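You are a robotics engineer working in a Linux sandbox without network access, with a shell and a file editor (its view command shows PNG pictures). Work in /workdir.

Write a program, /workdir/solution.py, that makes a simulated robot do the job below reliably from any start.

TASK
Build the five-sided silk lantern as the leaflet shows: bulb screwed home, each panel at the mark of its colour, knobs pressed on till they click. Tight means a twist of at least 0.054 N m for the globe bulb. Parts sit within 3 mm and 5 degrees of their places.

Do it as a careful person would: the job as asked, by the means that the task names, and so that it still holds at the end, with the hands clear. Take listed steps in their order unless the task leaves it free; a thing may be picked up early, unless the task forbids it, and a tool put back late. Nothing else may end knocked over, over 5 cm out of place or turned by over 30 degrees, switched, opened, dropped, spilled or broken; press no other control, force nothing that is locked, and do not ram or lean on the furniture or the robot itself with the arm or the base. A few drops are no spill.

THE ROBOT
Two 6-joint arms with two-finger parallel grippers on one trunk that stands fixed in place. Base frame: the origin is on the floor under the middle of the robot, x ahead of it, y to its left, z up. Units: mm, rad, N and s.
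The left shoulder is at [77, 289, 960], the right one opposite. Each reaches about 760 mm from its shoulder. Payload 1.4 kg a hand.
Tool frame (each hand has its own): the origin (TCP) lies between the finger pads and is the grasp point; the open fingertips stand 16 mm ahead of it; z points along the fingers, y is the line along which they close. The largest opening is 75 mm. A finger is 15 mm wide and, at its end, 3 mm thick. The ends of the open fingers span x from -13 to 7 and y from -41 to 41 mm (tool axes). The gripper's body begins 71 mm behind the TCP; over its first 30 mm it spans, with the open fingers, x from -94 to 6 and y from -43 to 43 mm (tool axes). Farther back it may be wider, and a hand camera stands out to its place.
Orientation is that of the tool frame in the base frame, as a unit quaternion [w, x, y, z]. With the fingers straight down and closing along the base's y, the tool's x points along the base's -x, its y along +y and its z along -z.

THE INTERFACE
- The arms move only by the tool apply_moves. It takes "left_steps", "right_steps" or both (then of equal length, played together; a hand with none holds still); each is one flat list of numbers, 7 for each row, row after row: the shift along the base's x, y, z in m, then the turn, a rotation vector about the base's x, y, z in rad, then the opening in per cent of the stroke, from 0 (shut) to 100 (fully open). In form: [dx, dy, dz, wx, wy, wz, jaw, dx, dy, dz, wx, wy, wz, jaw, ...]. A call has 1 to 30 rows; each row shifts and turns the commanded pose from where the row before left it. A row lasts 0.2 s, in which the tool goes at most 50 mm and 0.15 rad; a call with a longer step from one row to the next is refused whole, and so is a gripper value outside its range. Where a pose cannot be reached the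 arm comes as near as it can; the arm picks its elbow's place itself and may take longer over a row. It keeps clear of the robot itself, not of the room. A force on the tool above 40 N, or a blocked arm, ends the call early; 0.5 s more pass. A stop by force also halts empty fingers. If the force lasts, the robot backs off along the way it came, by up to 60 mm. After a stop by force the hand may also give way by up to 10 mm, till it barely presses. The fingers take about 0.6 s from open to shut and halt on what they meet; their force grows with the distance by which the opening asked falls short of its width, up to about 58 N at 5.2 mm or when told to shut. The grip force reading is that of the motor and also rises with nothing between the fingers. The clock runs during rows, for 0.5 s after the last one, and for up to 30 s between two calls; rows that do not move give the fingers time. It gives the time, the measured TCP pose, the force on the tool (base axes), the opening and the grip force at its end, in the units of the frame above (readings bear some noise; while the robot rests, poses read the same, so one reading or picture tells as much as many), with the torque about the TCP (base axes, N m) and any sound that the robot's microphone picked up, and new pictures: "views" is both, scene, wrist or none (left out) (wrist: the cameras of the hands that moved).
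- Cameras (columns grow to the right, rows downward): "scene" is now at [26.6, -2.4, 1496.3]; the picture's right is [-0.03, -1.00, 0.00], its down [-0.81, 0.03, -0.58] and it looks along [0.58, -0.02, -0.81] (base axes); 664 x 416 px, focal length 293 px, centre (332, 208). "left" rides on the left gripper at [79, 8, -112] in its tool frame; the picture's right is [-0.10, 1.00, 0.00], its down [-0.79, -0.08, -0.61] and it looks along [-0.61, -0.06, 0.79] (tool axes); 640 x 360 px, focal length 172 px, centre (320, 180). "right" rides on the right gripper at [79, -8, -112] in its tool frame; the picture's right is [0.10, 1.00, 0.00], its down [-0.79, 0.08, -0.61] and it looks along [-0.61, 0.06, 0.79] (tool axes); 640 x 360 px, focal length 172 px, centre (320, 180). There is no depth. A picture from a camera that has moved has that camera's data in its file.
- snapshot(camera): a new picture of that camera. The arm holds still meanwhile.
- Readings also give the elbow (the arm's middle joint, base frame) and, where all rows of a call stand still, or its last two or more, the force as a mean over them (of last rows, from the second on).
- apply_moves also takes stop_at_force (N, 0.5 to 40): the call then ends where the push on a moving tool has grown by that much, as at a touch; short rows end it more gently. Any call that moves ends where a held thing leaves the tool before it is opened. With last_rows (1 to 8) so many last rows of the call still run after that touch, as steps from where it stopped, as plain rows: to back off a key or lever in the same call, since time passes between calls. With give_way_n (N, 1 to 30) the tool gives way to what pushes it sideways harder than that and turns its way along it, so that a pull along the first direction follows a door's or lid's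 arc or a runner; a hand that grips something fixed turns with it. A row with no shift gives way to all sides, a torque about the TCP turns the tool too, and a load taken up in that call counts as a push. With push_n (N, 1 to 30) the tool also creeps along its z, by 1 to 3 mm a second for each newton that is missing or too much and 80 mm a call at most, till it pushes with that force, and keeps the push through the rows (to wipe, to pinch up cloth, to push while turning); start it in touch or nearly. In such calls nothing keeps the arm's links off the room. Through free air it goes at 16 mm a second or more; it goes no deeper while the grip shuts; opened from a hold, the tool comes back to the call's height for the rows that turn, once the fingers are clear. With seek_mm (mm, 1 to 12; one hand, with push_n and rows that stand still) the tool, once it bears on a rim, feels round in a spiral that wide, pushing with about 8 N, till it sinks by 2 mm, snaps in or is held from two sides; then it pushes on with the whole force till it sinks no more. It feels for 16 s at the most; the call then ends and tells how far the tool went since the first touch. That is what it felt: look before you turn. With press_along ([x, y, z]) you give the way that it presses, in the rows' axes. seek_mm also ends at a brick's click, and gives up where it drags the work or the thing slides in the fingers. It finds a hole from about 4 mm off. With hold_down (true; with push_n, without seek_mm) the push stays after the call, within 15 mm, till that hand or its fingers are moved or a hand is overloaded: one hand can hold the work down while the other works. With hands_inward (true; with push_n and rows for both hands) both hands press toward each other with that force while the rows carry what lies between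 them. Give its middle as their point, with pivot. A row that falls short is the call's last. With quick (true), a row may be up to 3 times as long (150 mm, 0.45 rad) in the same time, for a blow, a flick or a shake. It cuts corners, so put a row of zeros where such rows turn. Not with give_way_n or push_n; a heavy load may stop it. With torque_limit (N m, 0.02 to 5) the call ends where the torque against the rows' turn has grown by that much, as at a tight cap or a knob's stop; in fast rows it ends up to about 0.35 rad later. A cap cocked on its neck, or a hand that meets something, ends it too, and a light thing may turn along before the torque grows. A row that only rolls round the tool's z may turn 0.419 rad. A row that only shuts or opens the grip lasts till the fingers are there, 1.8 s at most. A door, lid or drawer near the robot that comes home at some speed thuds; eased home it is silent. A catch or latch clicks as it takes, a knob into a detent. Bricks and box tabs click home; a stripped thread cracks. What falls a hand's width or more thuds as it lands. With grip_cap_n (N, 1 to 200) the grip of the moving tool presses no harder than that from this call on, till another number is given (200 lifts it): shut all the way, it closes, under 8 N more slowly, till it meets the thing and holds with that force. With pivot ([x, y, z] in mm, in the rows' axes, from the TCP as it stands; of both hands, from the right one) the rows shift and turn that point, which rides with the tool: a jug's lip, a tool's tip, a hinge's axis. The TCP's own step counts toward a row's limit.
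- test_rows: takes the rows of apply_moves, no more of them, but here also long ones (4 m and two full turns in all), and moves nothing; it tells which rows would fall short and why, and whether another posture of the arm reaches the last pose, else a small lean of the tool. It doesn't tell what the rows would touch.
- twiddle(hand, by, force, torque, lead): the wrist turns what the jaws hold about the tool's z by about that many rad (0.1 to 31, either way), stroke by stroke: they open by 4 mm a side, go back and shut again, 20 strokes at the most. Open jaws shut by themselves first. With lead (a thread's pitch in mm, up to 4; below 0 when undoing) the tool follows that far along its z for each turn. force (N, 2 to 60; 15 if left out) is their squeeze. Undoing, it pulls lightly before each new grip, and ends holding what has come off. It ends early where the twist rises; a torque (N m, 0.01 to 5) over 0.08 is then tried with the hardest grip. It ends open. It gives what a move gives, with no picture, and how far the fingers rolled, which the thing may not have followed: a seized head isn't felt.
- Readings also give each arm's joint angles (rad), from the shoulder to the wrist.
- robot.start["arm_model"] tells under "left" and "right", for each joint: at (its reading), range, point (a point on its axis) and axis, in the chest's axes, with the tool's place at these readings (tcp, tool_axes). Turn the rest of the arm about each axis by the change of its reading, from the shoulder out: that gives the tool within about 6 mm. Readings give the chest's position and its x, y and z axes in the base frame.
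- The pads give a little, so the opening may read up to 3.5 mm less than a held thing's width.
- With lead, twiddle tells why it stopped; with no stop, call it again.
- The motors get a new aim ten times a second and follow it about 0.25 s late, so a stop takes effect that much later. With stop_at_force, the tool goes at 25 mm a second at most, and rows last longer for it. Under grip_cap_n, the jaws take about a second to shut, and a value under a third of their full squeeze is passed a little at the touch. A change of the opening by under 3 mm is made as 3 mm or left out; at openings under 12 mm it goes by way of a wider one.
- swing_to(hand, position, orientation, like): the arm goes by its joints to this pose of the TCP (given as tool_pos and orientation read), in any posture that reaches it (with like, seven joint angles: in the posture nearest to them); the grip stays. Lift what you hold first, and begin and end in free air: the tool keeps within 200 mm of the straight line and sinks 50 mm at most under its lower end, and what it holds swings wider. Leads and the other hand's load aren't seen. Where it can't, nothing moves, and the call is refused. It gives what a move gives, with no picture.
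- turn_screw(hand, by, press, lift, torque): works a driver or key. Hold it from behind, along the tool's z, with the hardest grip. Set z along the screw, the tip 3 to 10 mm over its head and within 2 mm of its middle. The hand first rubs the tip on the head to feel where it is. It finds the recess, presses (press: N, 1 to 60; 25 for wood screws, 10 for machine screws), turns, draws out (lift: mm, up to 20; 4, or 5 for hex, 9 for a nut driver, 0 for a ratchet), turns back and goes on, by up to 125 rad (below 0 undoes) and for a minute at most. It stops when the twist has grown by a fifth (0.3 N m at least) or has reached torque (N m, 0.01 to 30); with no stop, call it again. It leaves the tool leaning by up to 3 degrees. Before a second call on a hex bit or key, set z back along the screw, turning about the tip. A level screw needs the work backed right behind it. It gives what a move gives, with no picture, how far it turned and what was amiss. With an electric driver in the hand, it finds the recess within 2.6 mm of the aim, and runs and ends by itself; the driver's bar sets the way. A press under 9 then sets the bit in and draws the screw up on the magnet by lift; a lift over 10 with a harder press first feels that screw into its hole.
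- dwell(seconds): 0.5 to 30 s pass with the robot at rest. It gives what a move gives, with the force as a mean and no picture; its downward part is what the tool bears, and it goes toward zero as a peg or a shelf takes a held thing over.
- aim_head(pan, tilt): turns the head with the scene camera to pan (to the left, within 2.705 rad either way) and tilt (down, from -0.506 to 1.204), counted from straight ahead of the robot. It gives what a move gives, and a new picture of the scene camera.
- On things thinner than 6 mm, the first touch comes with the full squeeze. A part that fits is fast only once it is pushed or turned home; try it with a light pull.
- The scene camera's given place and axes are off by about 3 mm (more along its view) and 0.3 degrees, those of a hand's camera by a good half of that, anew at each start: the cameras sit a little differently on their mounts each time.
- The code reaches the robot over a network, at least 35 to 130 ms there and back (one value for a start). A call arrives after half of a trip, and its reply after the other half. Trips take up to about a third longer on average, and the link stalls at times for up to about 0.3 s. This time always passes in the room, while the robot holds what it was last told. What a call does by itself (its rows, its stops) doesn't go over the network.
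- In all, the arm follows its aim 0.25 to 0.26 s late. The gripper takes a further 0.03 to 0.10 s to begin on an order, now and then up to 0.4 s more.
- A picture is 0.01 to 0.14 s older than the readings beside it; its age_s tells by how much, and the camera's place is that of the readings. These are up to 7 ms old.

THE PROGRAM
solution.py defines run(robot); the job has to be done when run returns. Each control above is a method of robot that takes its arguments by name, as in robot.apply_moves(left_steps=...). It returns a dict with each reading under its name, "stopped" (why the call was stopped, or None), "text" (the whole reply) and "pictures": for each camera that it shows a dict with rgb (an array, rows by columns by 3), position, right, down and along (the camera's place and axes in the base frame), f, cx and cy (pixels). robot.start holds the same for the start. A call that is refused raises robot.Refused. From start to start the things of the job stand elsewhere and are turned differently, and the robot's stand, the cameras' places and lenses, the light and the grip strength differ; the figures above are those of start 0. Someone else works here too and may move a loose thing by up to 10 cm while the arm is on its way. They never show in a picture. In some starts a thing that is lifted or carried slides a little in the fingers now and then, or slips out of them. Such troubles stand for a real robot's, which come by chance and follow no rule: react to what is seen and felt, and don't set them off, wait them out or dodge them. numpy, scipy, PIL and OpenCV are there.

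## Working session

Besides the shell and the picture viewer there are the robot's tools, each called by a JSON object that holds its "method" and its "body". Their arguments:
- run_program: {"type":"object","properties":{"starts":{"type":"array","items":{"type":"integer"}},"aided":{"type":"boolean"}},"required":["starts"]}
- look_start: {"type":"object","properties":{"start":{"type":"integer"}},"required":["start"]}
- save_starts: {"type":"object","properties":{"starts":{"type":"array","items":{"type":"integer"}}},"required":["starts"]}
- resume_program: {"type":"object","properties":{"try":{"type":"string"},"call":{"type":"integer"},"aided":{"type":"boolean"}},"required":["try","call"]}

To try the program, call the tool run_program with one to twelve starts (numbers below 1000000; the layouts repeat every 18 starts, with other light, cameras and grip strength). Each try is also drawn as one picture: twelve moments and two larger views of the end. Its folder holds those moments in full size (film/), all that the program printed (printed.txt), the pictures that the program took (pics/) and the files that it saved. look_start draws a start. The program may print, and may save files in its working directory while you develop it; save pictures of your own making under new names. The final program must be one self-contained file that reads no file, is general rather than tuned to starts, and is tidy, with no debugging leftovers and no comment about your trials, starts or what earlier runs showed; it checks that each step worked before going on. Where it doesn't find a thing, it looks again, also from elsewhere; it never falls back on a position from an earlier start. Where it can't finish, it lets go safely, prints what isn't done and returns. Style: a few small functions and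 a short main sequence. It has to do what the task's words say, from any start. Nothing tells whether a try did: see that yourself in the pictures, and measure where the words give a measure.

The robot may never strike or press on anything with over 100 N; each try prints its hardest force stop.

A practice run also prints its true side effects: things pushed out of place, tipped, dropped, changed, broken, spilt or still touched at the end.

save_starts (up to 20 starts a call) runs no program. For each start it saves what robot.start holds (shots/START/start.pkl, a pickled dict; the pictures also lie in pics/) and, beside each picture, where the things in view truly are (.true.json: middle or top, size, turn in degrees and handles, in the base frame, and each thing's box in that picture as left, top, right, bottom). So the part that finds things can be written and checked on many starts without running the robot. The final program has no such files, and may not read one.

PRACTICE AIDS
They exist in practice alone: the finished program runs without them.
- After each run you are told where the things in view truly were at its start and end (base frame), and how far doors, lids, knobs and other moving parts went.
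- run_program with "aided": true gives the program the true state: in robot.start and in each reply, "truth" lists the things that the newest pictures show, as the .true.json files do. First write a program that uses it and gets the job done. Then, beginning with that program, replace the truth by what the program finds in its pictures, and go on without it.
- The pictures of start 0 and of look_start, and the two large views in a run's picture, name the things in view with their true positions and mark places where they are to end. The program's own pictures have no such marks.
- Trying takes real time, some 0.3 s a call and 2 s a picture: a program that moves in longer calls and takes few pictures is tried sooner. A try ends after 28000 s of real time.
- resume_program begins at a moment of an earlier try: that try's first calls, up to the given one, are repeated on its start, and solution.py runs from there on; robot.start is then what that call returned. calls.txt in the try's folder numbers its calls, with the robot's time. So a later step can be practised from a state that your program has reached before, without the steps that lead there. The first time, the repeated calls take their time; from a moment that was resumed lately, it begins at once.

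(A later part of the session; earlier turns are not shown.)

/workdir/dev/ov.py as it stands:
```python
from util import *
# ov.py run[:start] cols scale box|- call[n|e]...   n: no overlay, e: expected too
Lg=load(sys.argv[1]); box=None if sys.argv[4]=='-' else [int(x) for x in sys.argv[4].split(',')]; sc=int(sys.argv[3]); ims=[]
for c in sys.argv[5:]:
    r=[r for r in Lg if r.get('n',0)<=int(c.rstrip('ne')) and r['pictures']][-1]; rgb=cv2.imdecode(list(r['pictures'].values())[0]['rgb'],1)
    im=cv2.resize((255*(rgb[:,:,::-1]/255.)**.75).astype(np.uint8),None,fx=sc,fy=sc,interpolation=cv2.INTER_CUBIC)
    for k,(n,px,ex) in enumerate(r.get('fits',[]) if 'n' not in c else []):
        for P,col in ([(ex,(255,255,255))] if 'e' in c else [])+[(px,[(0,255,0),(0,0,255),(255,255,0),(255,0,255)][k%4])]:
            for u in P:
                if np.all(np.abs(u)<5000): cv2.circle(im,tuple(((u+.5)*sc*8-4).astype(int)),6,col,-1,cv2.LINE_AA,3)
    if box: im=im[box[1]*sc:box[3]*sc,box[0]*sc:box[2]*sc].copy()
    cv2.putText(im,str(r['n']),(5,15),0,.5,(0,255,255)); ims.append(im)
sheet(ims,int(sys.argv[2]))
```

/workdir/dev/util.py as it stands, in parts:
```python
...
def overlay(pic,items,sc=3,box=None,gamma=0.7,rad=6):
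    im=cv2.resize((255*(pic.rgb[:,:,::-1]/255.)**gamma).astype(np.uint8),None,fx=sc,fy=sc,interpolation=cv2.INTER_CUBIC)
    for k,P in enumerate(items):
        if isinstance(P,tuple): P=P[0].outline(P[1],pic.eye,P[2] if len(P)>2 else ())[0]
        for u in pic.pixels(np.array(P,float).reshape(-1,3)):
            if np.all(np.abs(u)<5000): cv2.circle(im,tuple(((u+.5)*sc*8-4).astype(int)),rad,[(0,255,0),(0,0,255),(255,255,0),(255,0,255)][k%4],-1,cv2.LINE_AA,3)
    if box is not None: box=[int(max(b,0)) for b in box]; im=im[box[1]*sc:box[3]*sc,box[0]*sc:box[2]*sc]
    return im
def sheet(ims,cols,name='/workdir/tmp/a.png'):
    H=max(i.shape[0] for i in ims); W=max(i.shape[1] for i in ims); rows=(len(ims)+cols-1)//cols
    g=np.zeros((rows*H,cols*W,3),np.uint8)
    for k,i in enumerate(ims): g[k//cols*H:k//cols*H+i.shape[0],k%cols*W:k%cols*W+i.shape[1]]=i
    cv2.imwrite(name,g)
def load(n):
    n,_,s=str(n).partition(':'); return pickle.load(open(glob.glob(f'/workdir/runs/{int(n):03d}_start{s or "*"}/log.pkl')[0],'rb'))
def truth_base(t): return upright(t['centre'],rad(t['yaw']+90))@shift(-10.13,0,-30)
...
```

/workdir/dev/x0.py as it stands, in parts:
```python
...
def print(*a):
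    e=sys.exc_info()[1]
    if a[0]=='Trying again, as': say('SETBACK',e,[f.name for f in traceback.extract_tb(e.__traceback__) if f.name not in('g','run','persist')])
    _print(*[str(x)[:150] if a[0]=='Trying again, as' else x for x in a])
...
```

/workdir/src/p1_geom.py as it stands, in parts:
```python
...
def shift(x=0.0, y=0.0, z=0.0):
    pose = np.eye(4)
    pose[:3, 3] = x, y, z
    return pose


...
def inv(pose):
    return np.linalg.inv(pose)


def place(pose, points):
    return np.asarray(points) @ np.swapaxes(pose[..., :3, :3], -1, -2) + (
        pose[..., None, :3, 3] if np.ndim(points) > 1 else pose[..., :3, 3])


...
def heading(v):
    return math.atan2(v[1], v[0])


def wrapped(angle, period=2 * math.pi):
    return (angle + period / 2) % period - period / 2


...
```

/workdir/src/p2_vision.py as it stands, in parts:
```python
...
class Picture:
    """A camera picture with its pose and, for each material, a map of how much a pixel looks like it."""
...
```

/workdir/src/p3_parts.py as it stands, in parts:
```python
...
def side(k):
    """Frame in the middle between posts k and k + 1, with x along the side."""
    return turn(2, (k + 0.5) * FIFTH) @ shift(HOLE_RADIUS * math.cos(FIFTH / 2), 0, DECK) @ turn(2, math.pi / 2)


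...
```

View /workdir/tmp/b.png

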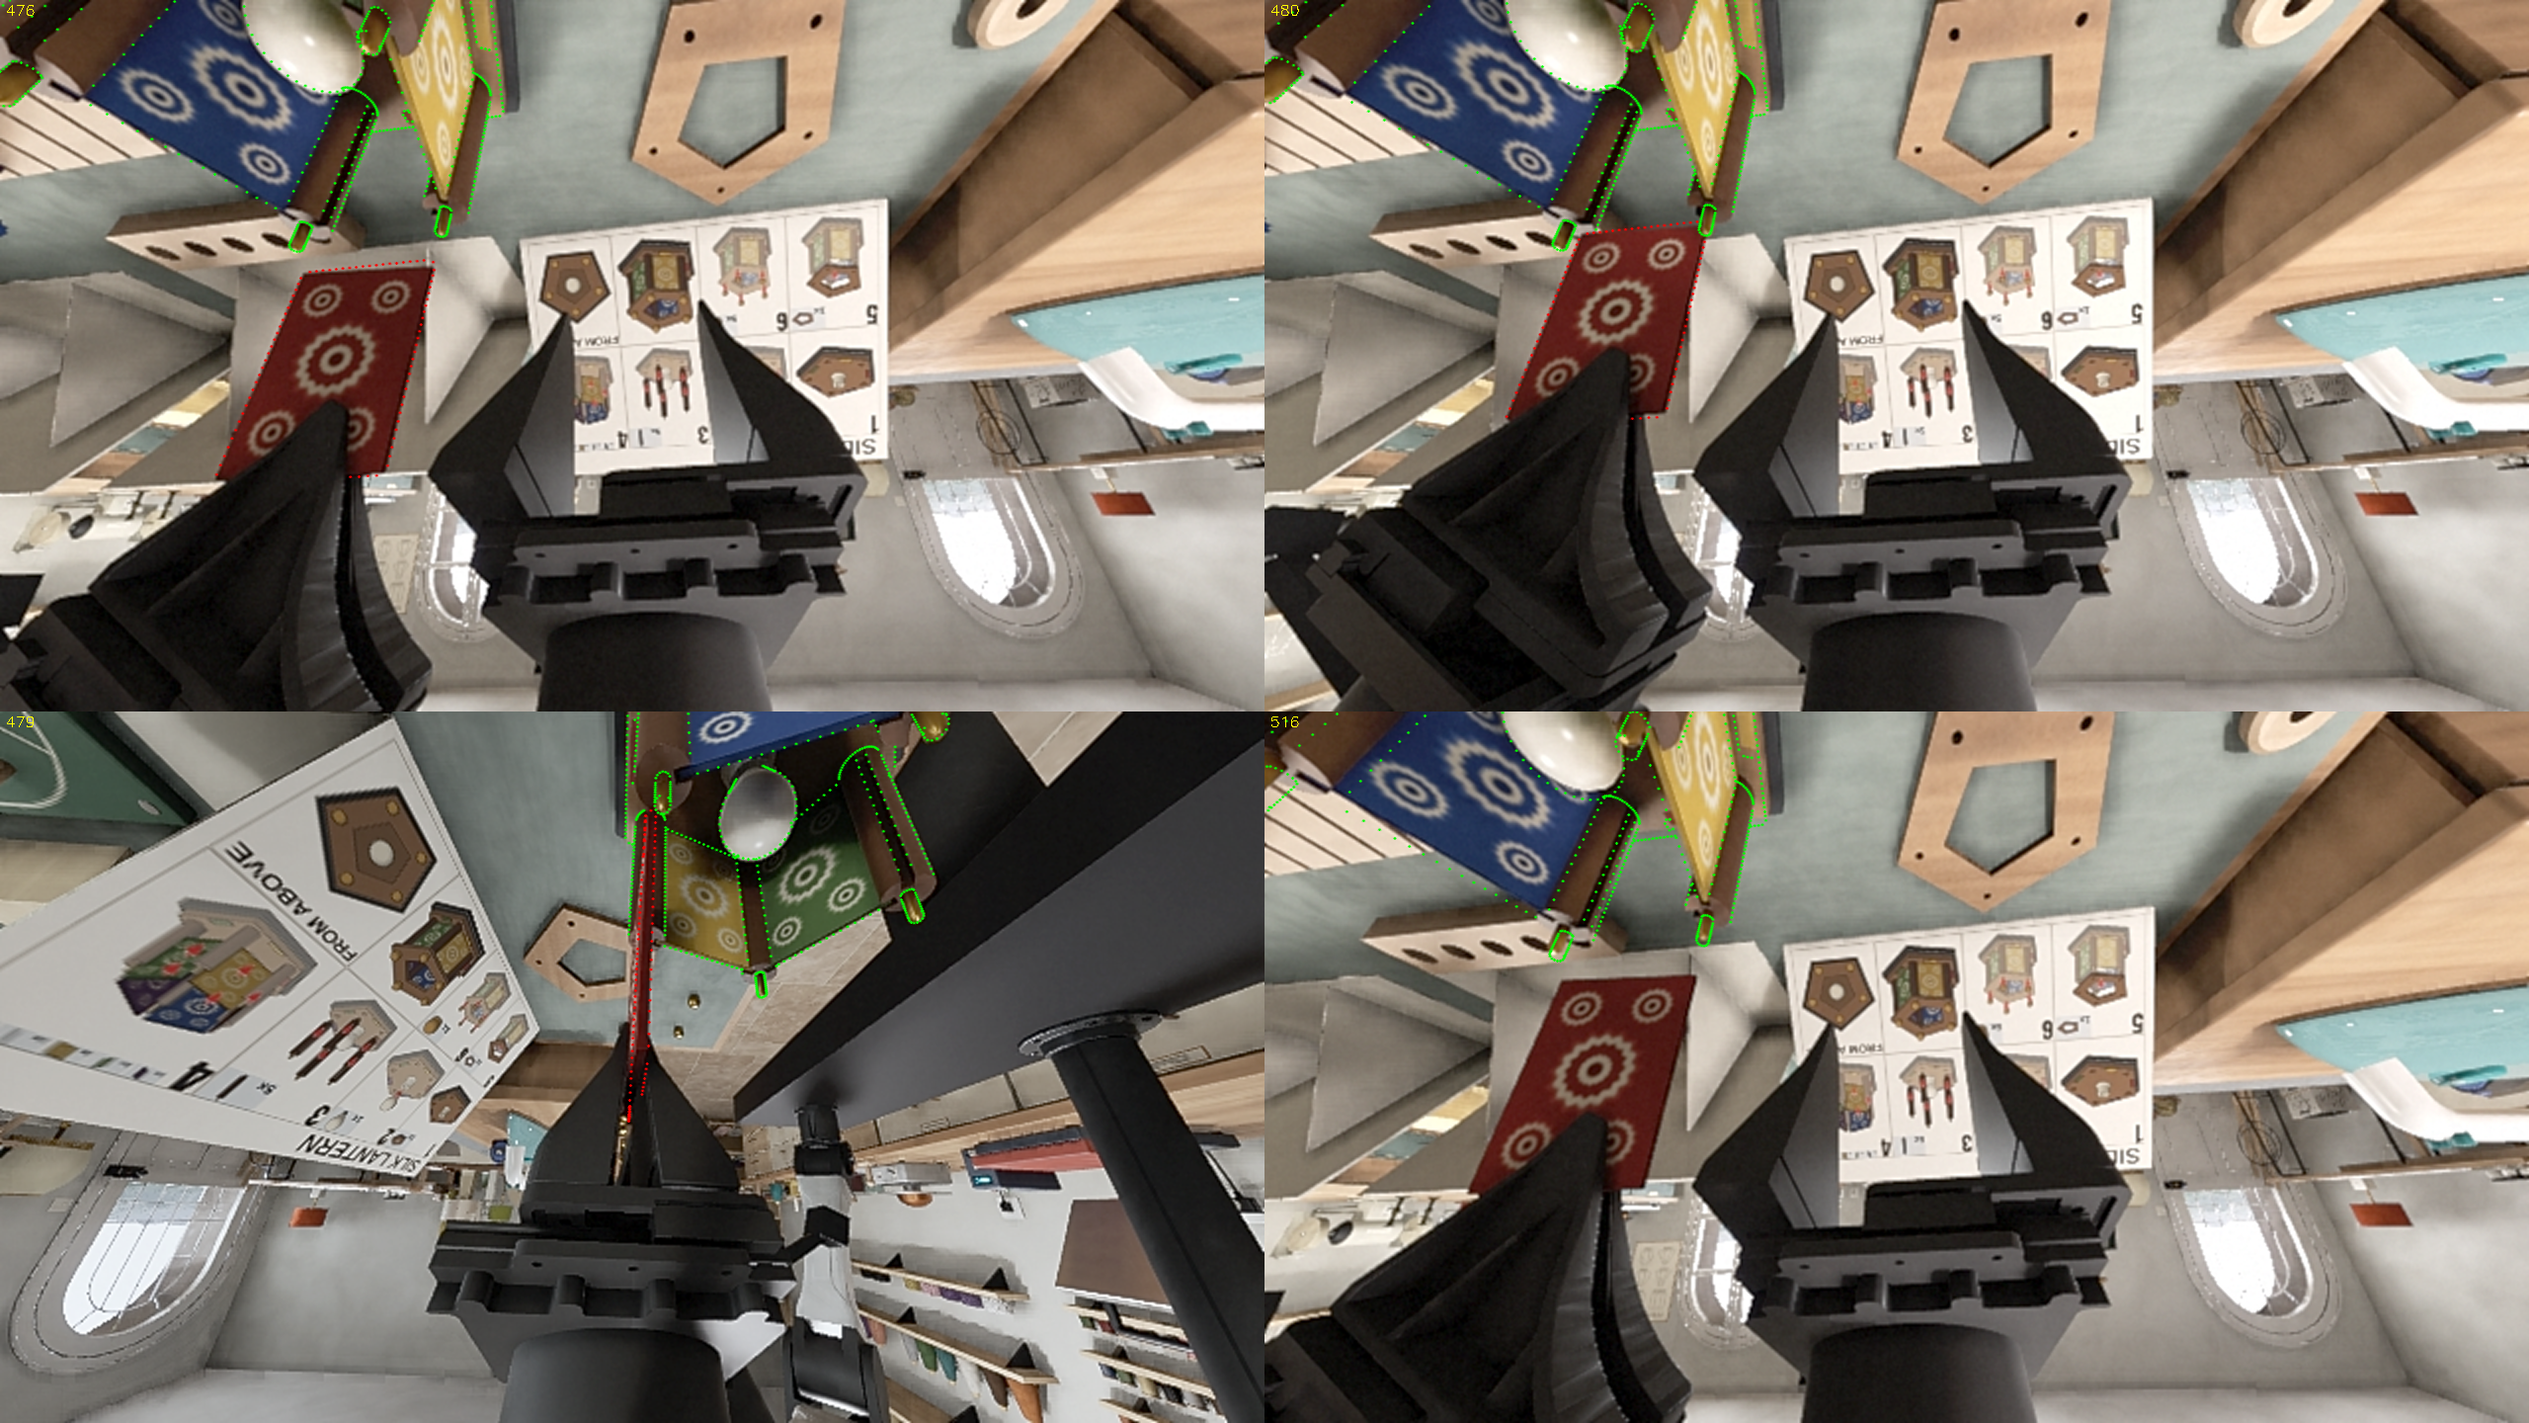

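View /workdir/tmp/a.png

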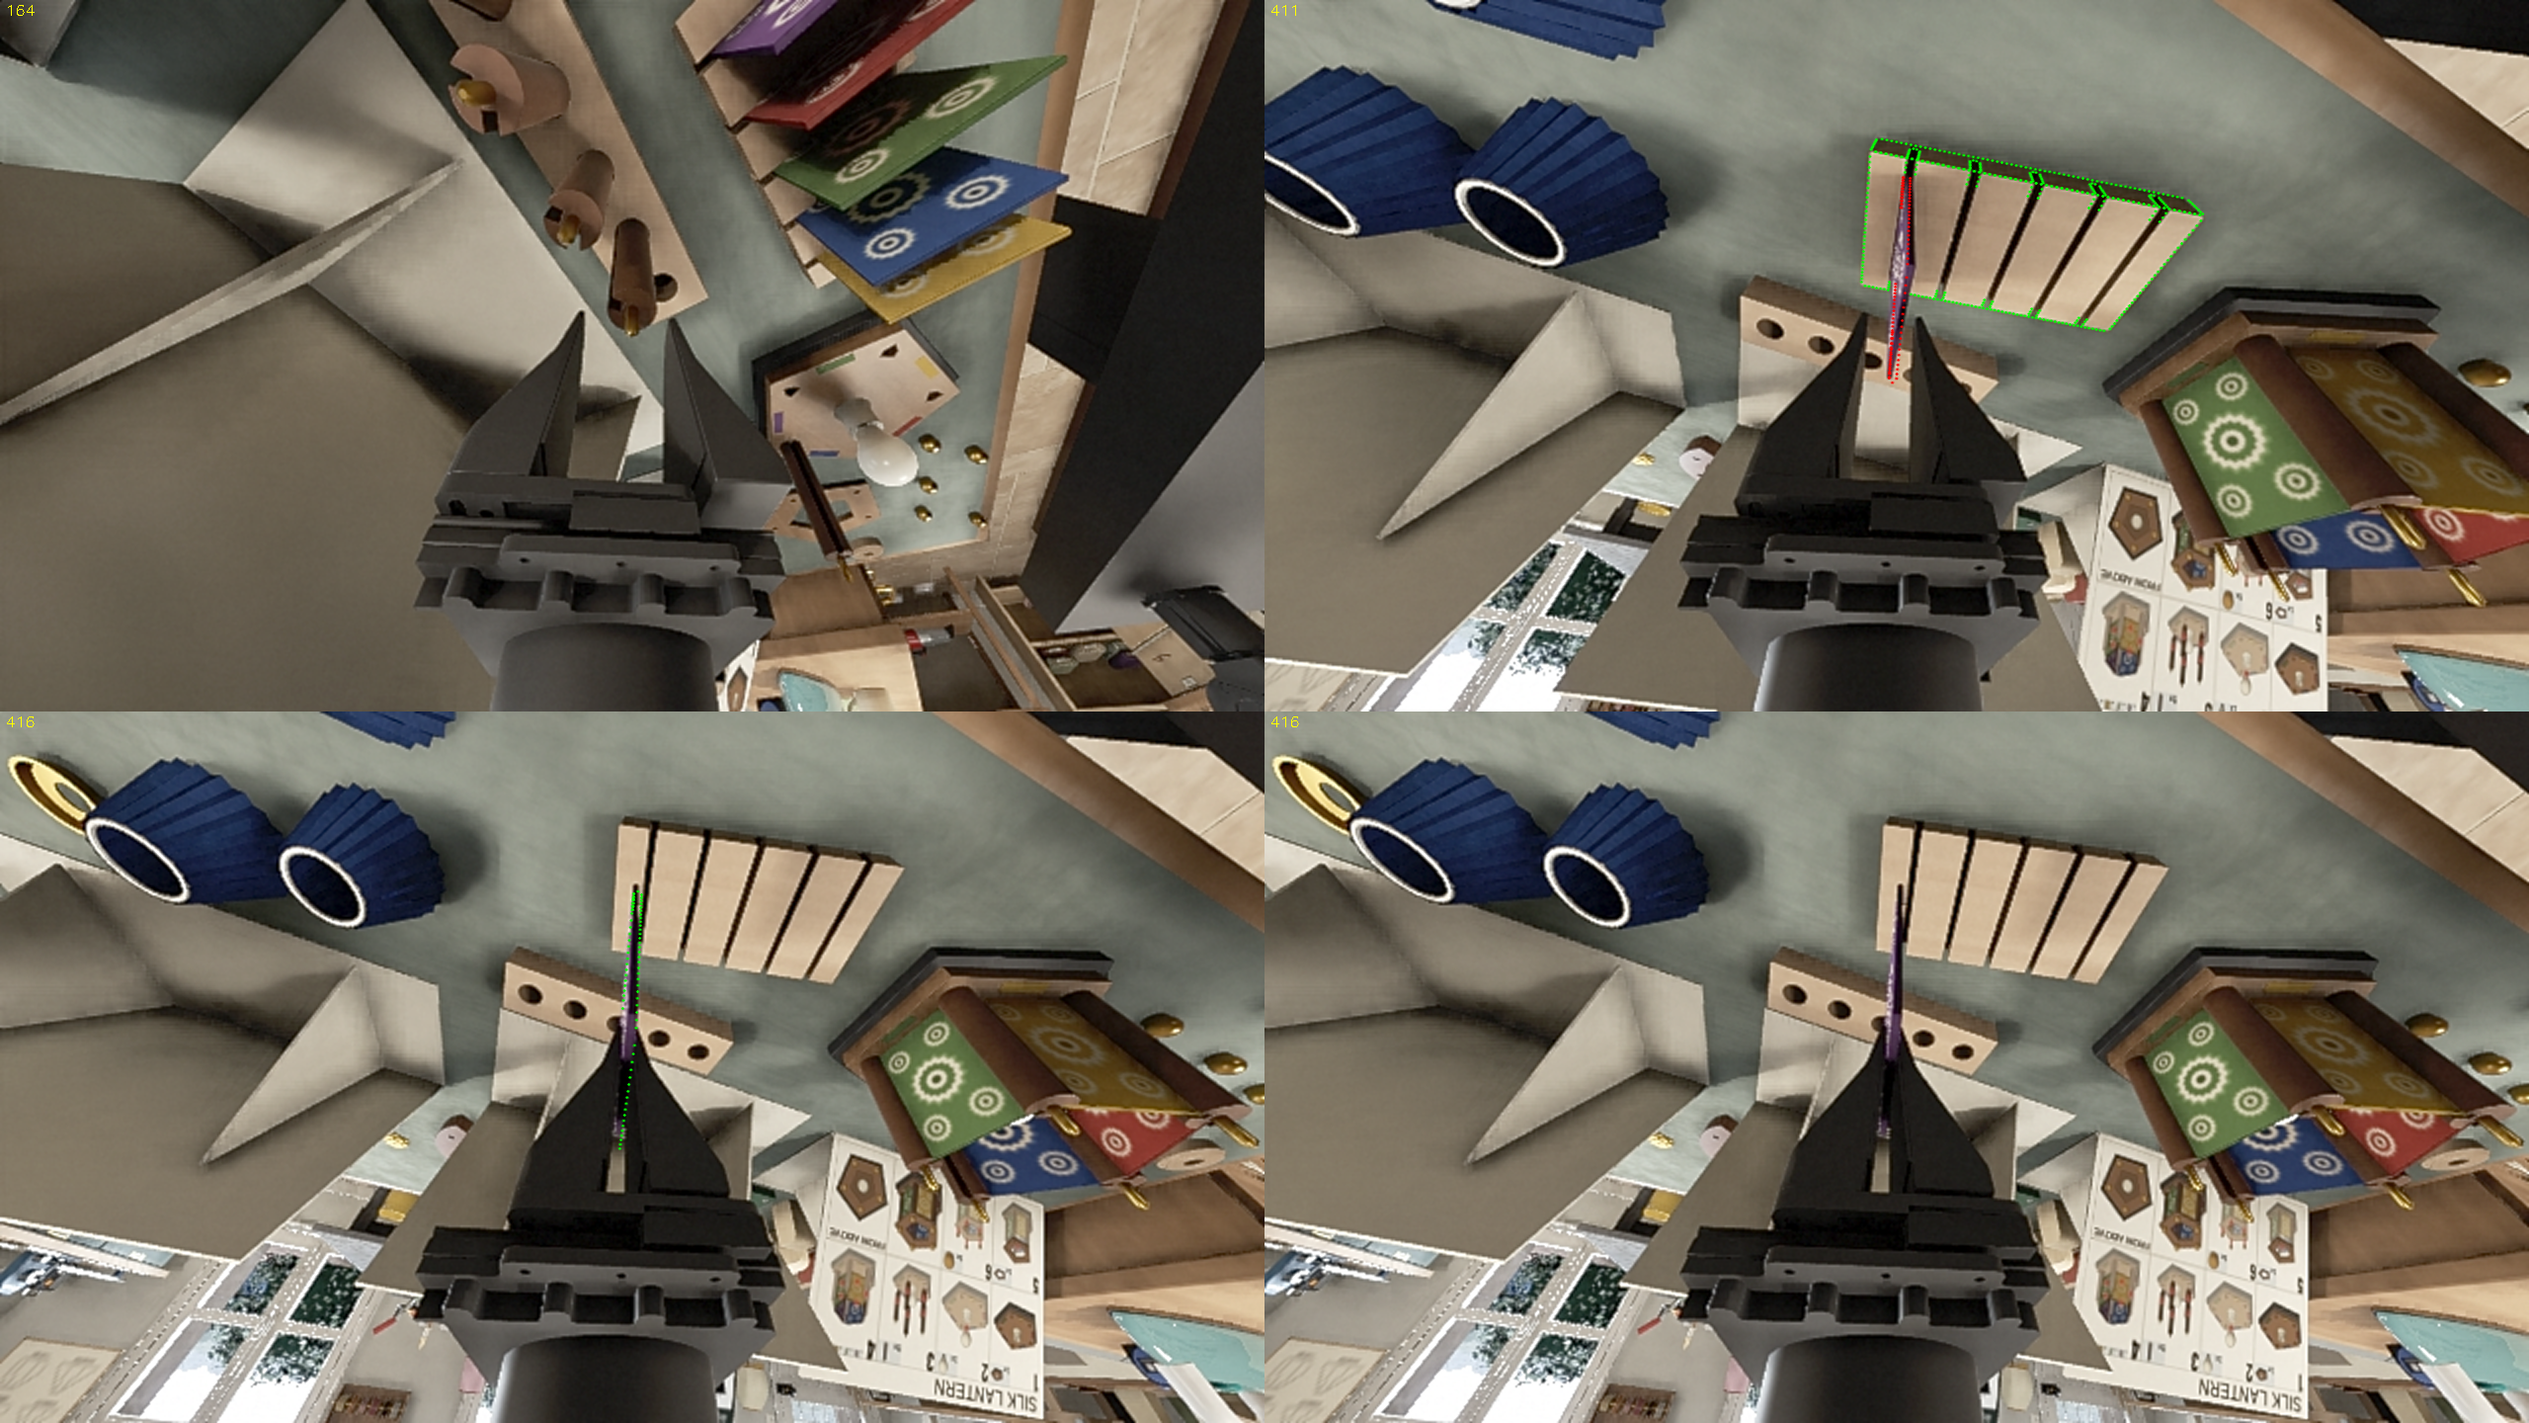

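```bash
cd /workdir/dev; cat > /tmp/t.py <<'E'
from util import *
L=load('37:2')
for r in L:
    if r['pictures'] and 428<r.get('n',0)<600 and r.get('truth'):
        T=r['truth']; b=[t for t in T if 'base' in t['name']]; p=[t for t in T if 'red' in t['name']]
        if b and p:
            B=truth_base(b[0]); S=B@side(1); S2=min((B@side(k) for k in range(5)),key=lambda S:np.linalg.norm(S[:2,3]-p[0]['centre'][:2]))
            print(r['n'],list(r['pictures']),place(inv(S2),np.array(p[0]['centre'])),round(wrapped(p[0]['yaw']-math.degrees(heading(S2[:3,0])),180),1),p[0].get('tilt'),p[0].get('size'),b[0]['centre'],b[0]['yaw'])
print(p[0]); 
r=[r for r in L if r.get('n')==479][0]
for t in r['truth']: print(t)
for r in L:
    if 436<r.get('n',0)<472 and 'follow' in r or r.get('n') in (442,443,444,445,446,447): print(r['n'],np.array(r['right_joint angles']),r['right_tool_pos'],r['right_wrist_force'])
E
PYTHONPATH=. python /tmp/t.py | cut -c1-250; python ov.py 37:2 2 6 130,80,260,160 480n 480; cp ../tmp/a.png ../tmp/b.png; python ov.py 37:2 2 6 290,10,370,130 479n 479
```

```text
Traceback (most recent call last):
  File "/tmp/t.py", line 1, in <module>
    from util import *
  File "/workdir/dev/util.py", line 3, in <module>
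    exec(compile(_src,'src','exec'))
    ~~~~^^^^^^^^^^^^^^^^^^^^^^^^^^^^
  File "src", line 5, in <module>
    def overlay(pic,items,sc=3,box=None,gamma=0.7,rad=6):
    ^^^^^^^^^^
ModuleNotFoundError: No module named 'cv2'
```

View /workdir/tmp/b.png

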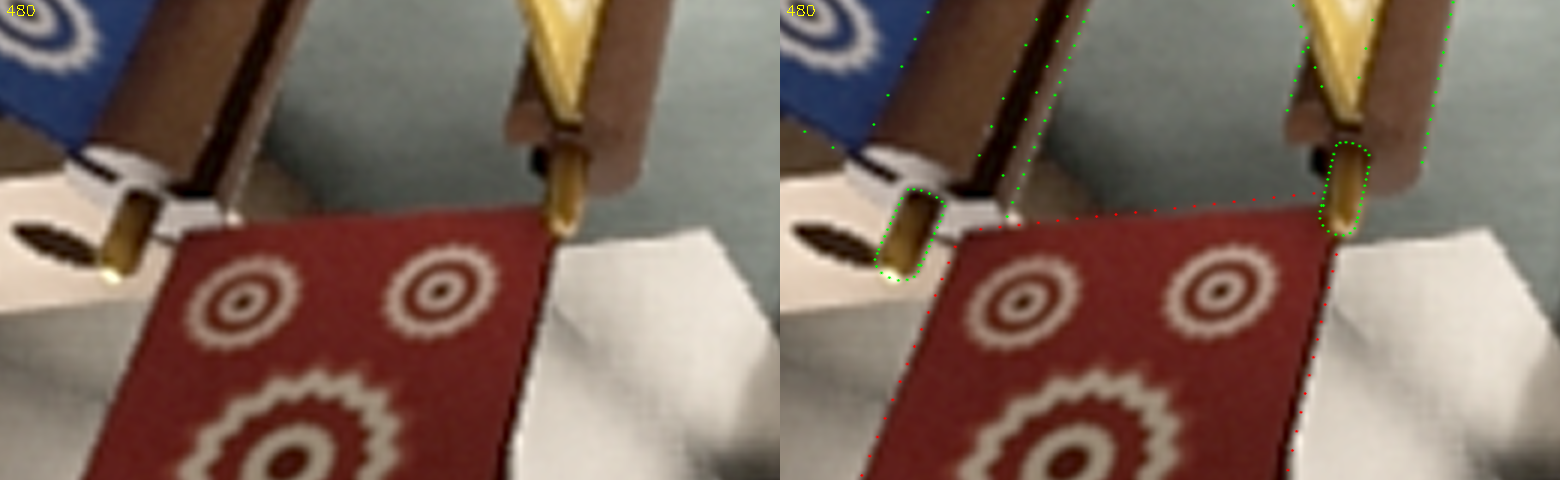

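View /workdir/tmp/a.png

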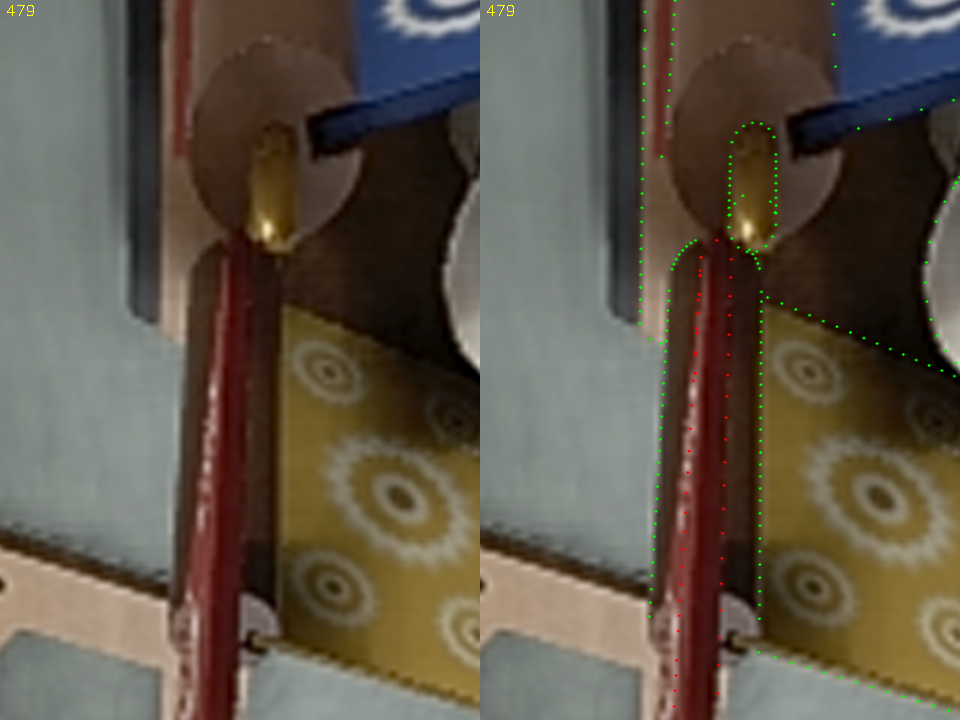

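```bash
cd /workdir/dev; echo $PYTHONPATH; cp /tmp/t.py t.py; python t.py | cut -c1-250
```

```text
431 ['right'] [ -65.49 -272.17  128.8 ] -16.0 3 [74.0, 4.0, 110.0] [337.0, -170.0, 770.0] 162.0
433 ['right'] [  3.37  -3.46 195.8 ] 1.0 0 [74.0, 4.0, 110.0] [337.0, -170.0, 770.0] 162.0
439 ['right'] [ -1.63  -4.46 169.8 ] -1.0 1 [74.0, 4.0, 110.0] [337.0, -170.0, 770.0] 162.0
475 ['right'] [ -0.63  -6.46 195.8 ] -3.0 1 [74.0, 4.0, 110.0] [337.0, -170.0, 770.0] 162.0
476 ['left'] [ -0.63  -6.46 195.8 ] -3.0 1 [74.0, 4.0, 110.0] [337.0, -170.0, 770.0] 162.0
479 ['right'] [  0.37  -5.46 170.8 ] -2.0 1 [74.0, 4.0, 110.0] [337.0, -170.0, 770.0] 162.0
480 ['left'] [  1.37  -5.46 170.8 ] -2.0 1 [74.0, 4.0, 110.0] [337.0, -170.0, 770.0] 162.0
515 ['right'] [  0.37  -6.46 198.8 ] -3.0 1 [74.0, 4.0, 110.0] [337.0, -170.0, 770.0] 162.0
516 ['left'] [  0.37  -6.46 199.8 ] -3.0 1 [74.0, 4.0, 110.0] [337.0, -170.0, 770.0] 162.0
519 ['right'] [  0.37  -4.46 175.8 ] -3.0 0 [74.0, 4.0, 110.0] [337.0, -170.0, 770.0] 162.0
520 ['left'] [  0.37  -4.46 175.8 ] -3.0 0 [74.0, 4.0, 110.0] [337.0, -170.0, 770.0] 162.0
551 ['right'] [  0.37  -8.46 198.8 ] -3.0 1 [74.0, 4.0, 110.0] [337.0, -170.0, 770.0] 162.0
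552 ['left'] [  0.37  -8.46 199.8 ] -3.0 1 [74.0, 4.0, 110.0] [337.0, -170.0, 770.0] 162.0
556 ['right'] [ -0.63  -5.46 173.8 ] -3.0 0 [74.0, 4.0, 110.0] [337.0, -170.0, 770.0] 162.0
557 ['left'] [ -0.63  -5.46 173.8 ] -3.0 0 [74.0, 4.0, 110.0] [337.0, -170.0, 770.0] 162.0
583 ['right'] [  1.37  -8.46 199.8 ] -3.0 1 [74.0, 4.0, 110.0] [337.0, -170.0, 770.0] 162.0
584 ['left'] [  1.37  -8.46 199.8 ] -3.0 1 [74.0, 4.0, 110.0] [337.0, -170.0, 770.0] 162.0
587 ['right'] [  0.37  -4.46 173.8 ] -3.0 1 [74.0, 4.0, 110.0] [337.0, -170.0, 770.0] 162.0
588 ['left'] [  0.37  -4.46 173.8 ] -3.0 1 [74.0, 4.0, 110.0] [337.0, -170.0, 770.0] 162.0
{'name': 'red silk panel', 'centre': [403.0, -160.0, 948.0], 'size': [74.0, 4.0, 110.0], 'yaw': 87.0, 'tilt': 1, 'foot_top_z': [893.0, 1003.0]}
{'name': 'lantern base', 'centre': [337.0, -170.0, 770.0], 'size': [202.0, 192.0, 60.0], 'yaw': 162.0, 'tilt': 0, 'foot_top_z': [740.0, 800.0]}
{'name': 'grooved post', 'centre': [398.0, -117.0, 832.0], 'size': [23.0, 23.0, 144.0], 'yaw': 36.0, 'tilt': 0, 'foot_top_z': [760.0, 903.0]}
{'name': 'blue silk panel', 'centre': [358.0, -215.0, 829.0], 'size': [74.0, 4.0, 110.0], 'yaw': 18.0, 'tilt': 0, 'foot_top_z': [774.0, 884.0]}
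{'name': 'grooved post', 'centre': [399.0, -202.0, 832.0], 'size': [23.0, 23.0, 144.0], 'yaw': -36.0, 'tilt': 0, 'foot_top_z': [760.0, 903.0]}
{'name': 'red silk panel', 'centre': [404.0, -160.0, 945.0], 'size': [74.0, 4.0, 110.0], 'yaw': 88.0, 'tilt': 1, 'foot_top_z': [890.0, 1000.0]}
{'name': 'grooved post', 'centre': [317.0, -91.0, 832.0], 'size': [23.0, 23.0, 144.0], 'yaw': 108.0, 'tilt': 0, 'foot_top_z': [760.0, 903.0]}
{'name': 'yellow silk panel', 'centre': [357.0, -104.0, 829.0], 'size': [74.0, 4.0, 110.0], 'yaw': -17.0, 'tilt': 0, 'foot_top_z': [774.0, 884.0]}
{'name': 'grooved post', 'centre': [318.0, -228.0, 832.0], 'size': [23.0, 23.0, 144.0], 'yaw': -108.0, 'tilt': 0, 'foot_top_z': [760.0, 903.0]}
{'name': 'green silk panel', 'centre': [293.0, -125.0, 829.0], 'size': [74.0, 4.0, 110.0], 'yaw': 54.0, 'tilt': 0, 'foot_top_z': [774.0, 884.0]}
{'name': 'grooved post', 'centre': [268.0, -160.0, 832.0], 'size': [23.0, 23.0, 144.0], 'yaw': -179.0, 'tilt': 0, 'foot_top_z': [760.0, 903.0]}
{'name': 'purple silk panel', 'centre': [379.0, -525.0, 801.0], 'size': [74.0, 4.0, 110.0], 'yaw': 2.0, 'tilt': 3, 'foot_top_z': [746.0, 856.0]}
{'name': 'five-sided crown ring', 'centre': [462.0, 75.0, 745.0], 'size': [177.0, 168.0, 10.0], 'yaw': -90.0, 'tilt': 0, 'foot_top_z': [740.0, 750.0]}
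{'name': 'globe bulb', 'centre': [340.0, -160.0, 818.0], 'size': [41.0, 41.0, 65.0], 'yaw': 85.0, 'tilt': 0, 'foot_top_z': [786.0, 851.0]}
{'name': 'brass ball knob', 'centre': [333.0, 23.0, 750.0], 'size': [20.0, 20.0, 20.0], 'yaw': 107.0, 'tilt': 0, 'foot_top_z': [740.0, 760.0]}
{'name': 'brass ball knob', 'centre': [319.0, -32.0, 750.0], 'size': [20.0, 20.0, 20.0], 'yaw': -75.0, 'tilt': 0, 'foot_top_z': [740.0, 760.0]}
{'name': 'brass ball knob', 'centre': [276.0, 38.0, 750.0], 'size': [20.0, 20.0, 20.0], 'yaw': -139.0, 'tilt': 0, 'foot_top_z': [740.0, 760.0]}
437 [ 0.27  0.34  0.    1.32  1.4   1.07 -1.25] [399.5, -162.3, 1006.1] [-0.7, -0.4, -0.4]
438 [ 0.26  0.33  0.    1.44  1.27  1.06 -1.25] [404.5, -161.7, 979.3] [1.7, -0.7, 0.0]
440 [ 0.26  0.33  0.    1.44  1.26  1.06 -1.23] [404.1, -161.5, 979.8] [-0.6, 0.2, -0.9]
441 [ 0.26  0.33  0.    1.44  1.26  1.06 -1.23] [404.2, -161.6, 979.9] [-0.4, 0.2, -0.9]
442 [ 0.27  0.35  0.    1.43  1.27  1.06 -1.23] [405.3, -159.8, 974.7] [-1.6, -0.2, 2.6]
443 [ 0.27  0.36  0.    1.42  1.27  1.06 -1.23] [407.8, -158.4, 974.8] [-2.1, -1.3, 3.3]
444 [ 0.27  0.36  0.    1.42  1.27  1.06 -1.23] [408.0, -158.6, 974.8] [-1.2, 0.2, 3.5]
445 [ 0.27  0.38  0.    1.4   1.27  1.06 -1.23] [411.9, -156.9, 974.8] [-2.7, -1.8, 4.5]
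446 [ 0.27  0.38  0.    1.39  1.28  1.06 -1.23] [412.2, -156.7, 975.6] [-0.8, 0.1, -0.6]
447 [ 0.27  0.38  0.    1.39  1.28  1.06 -1.23] [412.8, -156.4, 977.2] [-1.0, 0.0, -1.7]
448 [ 0.26  0.38  0.    1.39  1.31  1.06 -1.23] [405.1, -160.4, 977.1] [-0.5, -1.0, 0.2]
449 [ 0.26  0.38  0.    1.39  1.31  1.06 -1.23] [405.6, -160.8, 977.2] [-0.3, -0.3, -1.0]
450 [ 0.26  0.38  0.    1.39  1.31  1.06 -1.23] [406.0, -161.1, 976.9] [0.0, 0.1, -1.5]
451 [ 0.26  0.38  0.    1.39  1.31  1.07 -1.23] [406.1, -161.9, 976.8] [0.1, 0.2, -0.8]
452 [ 0.26  0.38  0.    1.39  1.31  1.06 -1.23] [406.6, -161.6, 976.9] [-0.2, 0.9, -1.3]
453 [ 0.26  0.38  0.    1.39  1.31  1.06 -1.23] [406.6, -161.5, 977.0] [0.1, -1.3, -0.7]
454 [ 0.26  0.38  0.    1.39  1.31  1.06 -1.23] [406.6, -161.5, 977.1] [-0.6, -0.2, -0.2]
460 [ 0.26  0.41  0.    1.33  1.36  1.05 -1.23] [407.2, -159.7, 978.9] [-0.8, 0.2, -0.9]
461 [ 0.26  0.41  0.    1.33  1.36  1.06 -1.23] [407.7, -160.9, 979.4] [-1.1, -0.1, -1.0]
462 [ 0.26  0.41  0.    1.32  1.36  1.06 -1.23] [408.5, -161.5, 979.6] [-0.4, 0.0, -0.9]
463 [ 0.26  0.41  0.    1.32  1.36  1.06 -1.23] [408.7, -161.5, 979.7] [-0.4, 0.1, -0.6]
464 [ 0.26  0.41  0.    1.32  1.36  1.06 -1.23] [408.8, -161.5, 979.8] [-0.9, -0.1, -0.6]
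465 [ 0.26  0.41  0.    1.32  1.36  1.06 -1.23] [408.9, -161.5, 979.9] [-1.1, 0.5, -0.4]
466 [ 0.26  0.41  0.    1.32  1.36  1.06 -1.23] [408.9, -161.5, 980.0] [-0.5, 0.6, 0.0]
```

```bash
cd /workdir; for r in 032_start1 032_start2 032_start3 032_start6 034_start1 034_start2 034_start6 037_start2 037_start3 037_start6; do echo $r $(grep -A3 gripped runs/$r/say.txt | grep "r held" | sed 's/.*held \([a-z]*\).*\/\(0.[0-9]*\) \[[^ ]* \([^ ]*\) [^ ]* \([^ ]*\) .*/\1:\3,\4/' | cut -c1,2,5-); done; cd dev; cat > t.py <<'E'
from util import *
ims=[]
for run in ('37:2','37:3','37:6'):
    L=load(run); r=L[0]
    for arm in ('left','right'):
        p=Picture(r['pictures'][arm]); q=r[arm+'_orientation']; T=shift(*r[arm+'_tool_pos']); T[:3,:3]=Rotation.from_quat([*q[1:],q[0]]).as_matrix()
        print(run,arm,(inv(T)@p.pose)[:3,3],p.focal,r[arm+'_opening'])
        pts=[np.linspace((6,s*37.5,16),(6,s*37.5,-40),8) for s in (-1,1)]
        ims.append(overlay(p,[place(T,np.vstack(pts))],3,(210,135,430,300),rad=10))
sheet(ims,2)
E
python t.py
```

```text
032_start1 po:0.1,0.2 po:0.2,-0.2 po:0.1,0.1 po:-0.0,-0.0 po:0.1,-0.1 po:0.5,-0.1 po:-0.1,0.1 po:-0.1,0.2 po:0.4,-0.1 po:-0.0,0.1 yeow:0.4,-0.6 yeow:0.1,0.0
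032_start2 bu:0.5,-0.2 bu:0.1,-0.0 po:0.6,-0.1 po:0.3,-0.2 po:0.8,-0.3 po:0.1,-0.1 po:-0.2,0.3 po:0.6,-0.3 po:-0.5,0.3 po:0.2,-0.1 po:0.8,-0.2 po:0.1,-0.1 yeow:0.7,-0.4 yeow:0.1,-0.0 bl:1.4,-0.6 bl:0.2,0.1
032_start3
032_start6 po:1.0,-0.1 po:0.1,-0.1 po:0.4,0.1 po:0.2,-0.2 po:0.7,0.0 po:-0.1,0.0 po:0.8,-0.2 po:0.2,-0.0 po:0.3,0.3 po:-0.3,0.2 yeow:0.5,-0.5 yeow:0.6,-0.2
034_start1 po:0.8,-0.4 po:-0.1,0.0 po:0.0,0.1 po:0.3,-0.2 po:0.3,-0.1 po:0.2,-0.0 po:-0.1,0.1 po:-0.2,0.1 po:0.0,-0.0 po:0.0,0.1
034_start2 bu:0.2,-0.1 bu:0.4,-0.1 po:0.9,-0.2 po:0.1,-0.0 po:0.9,-0.4 po:0.2,-0.0 po:0.1,0.1 po:0.1,-0.0 po:1.1,-0.4 po:0.2,-0.0 po:-0.1,0.3 po:0.3,-0.1 yeow:0.3,-0.3 bl:0.8,-0.7 grn:0.5,-0.3
034_start6 po:1.5,-0.6 po:-0.1,0.1 po:0.6,-0.1 po:0.2,-0.0 po:1.3,-0.4 po:-0.1,0.2 po:0.4,-0.0 po:0.6,-0.2 po:0.6,-0.0 po:-0.1,0.2
037_start2 po:-0.0,0.2 po:0.1,0.1 po:1.3,-0.6 po:0.1,-0.1 po:-0.3,0.3 po:0.1,-0.1 po:1.4,-0.5 po:0.2,-0.1 po:-0.1,0.3 po:0.3,-0.2 yeow:0.8,-0.5 yeow:0.1,-0.1 bl:0.2,-0.1 bl:0.4,-0.2 grn:0.5,-0.2 grn:0.2,-0.1 re0.5,-0.2 re1.1,-0.8
037_start3 po:-1.8,-0.5 po:-0.9,0.5 po:-1.7,-0.5 po:-2.1,-0.5 po:0.0,0.1 po:-2.0,-0.4 po:-0.0,0.0 po:-1.7,-0.6 po:-1.4,0.8 yeow:-2.9,0.0 yeow:0.2,-0.4 bl:-1.9,-0.6 bl:-0.8,0.4 grn:-2.4,-0.4 grn:-0.4,0.4 re-2.9,-0.0 re0.1,-0.0 pule:-1.7,-1.0 pule:-1.7,-1.0
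037_start6 po:-0.0,0.2 po:-0.0,0.2 po:0.5,-0.0 po:0.1,-0.1 po:0.5,0.2 po:0.2,0.0 po:0.1,0.1 po:0.5,-0.2 po:0.5,0.1 po:-0.3,0.2 yeow:0.2,-0.2 yeow:0.2,-0.0 bl:0.2,-0.1 bl:0.8,-0.6
37:2 left [  79.13    6.79 -112.27] 171.9 75.0
37:2 right [  80.01   -7.81 -111.45] 171.9 75.0
37:3 left [  78.12    8.13 -112.51] 171.9 75.1
37:3 right [  78.03   -8.31 -111.7 ] 171.9 75.1
37:6 left [  79.76    8.01 -112.58] 171.9 75.0
37:6 right [  79.44   -6.9  -111.53] 171.9 75.0
```

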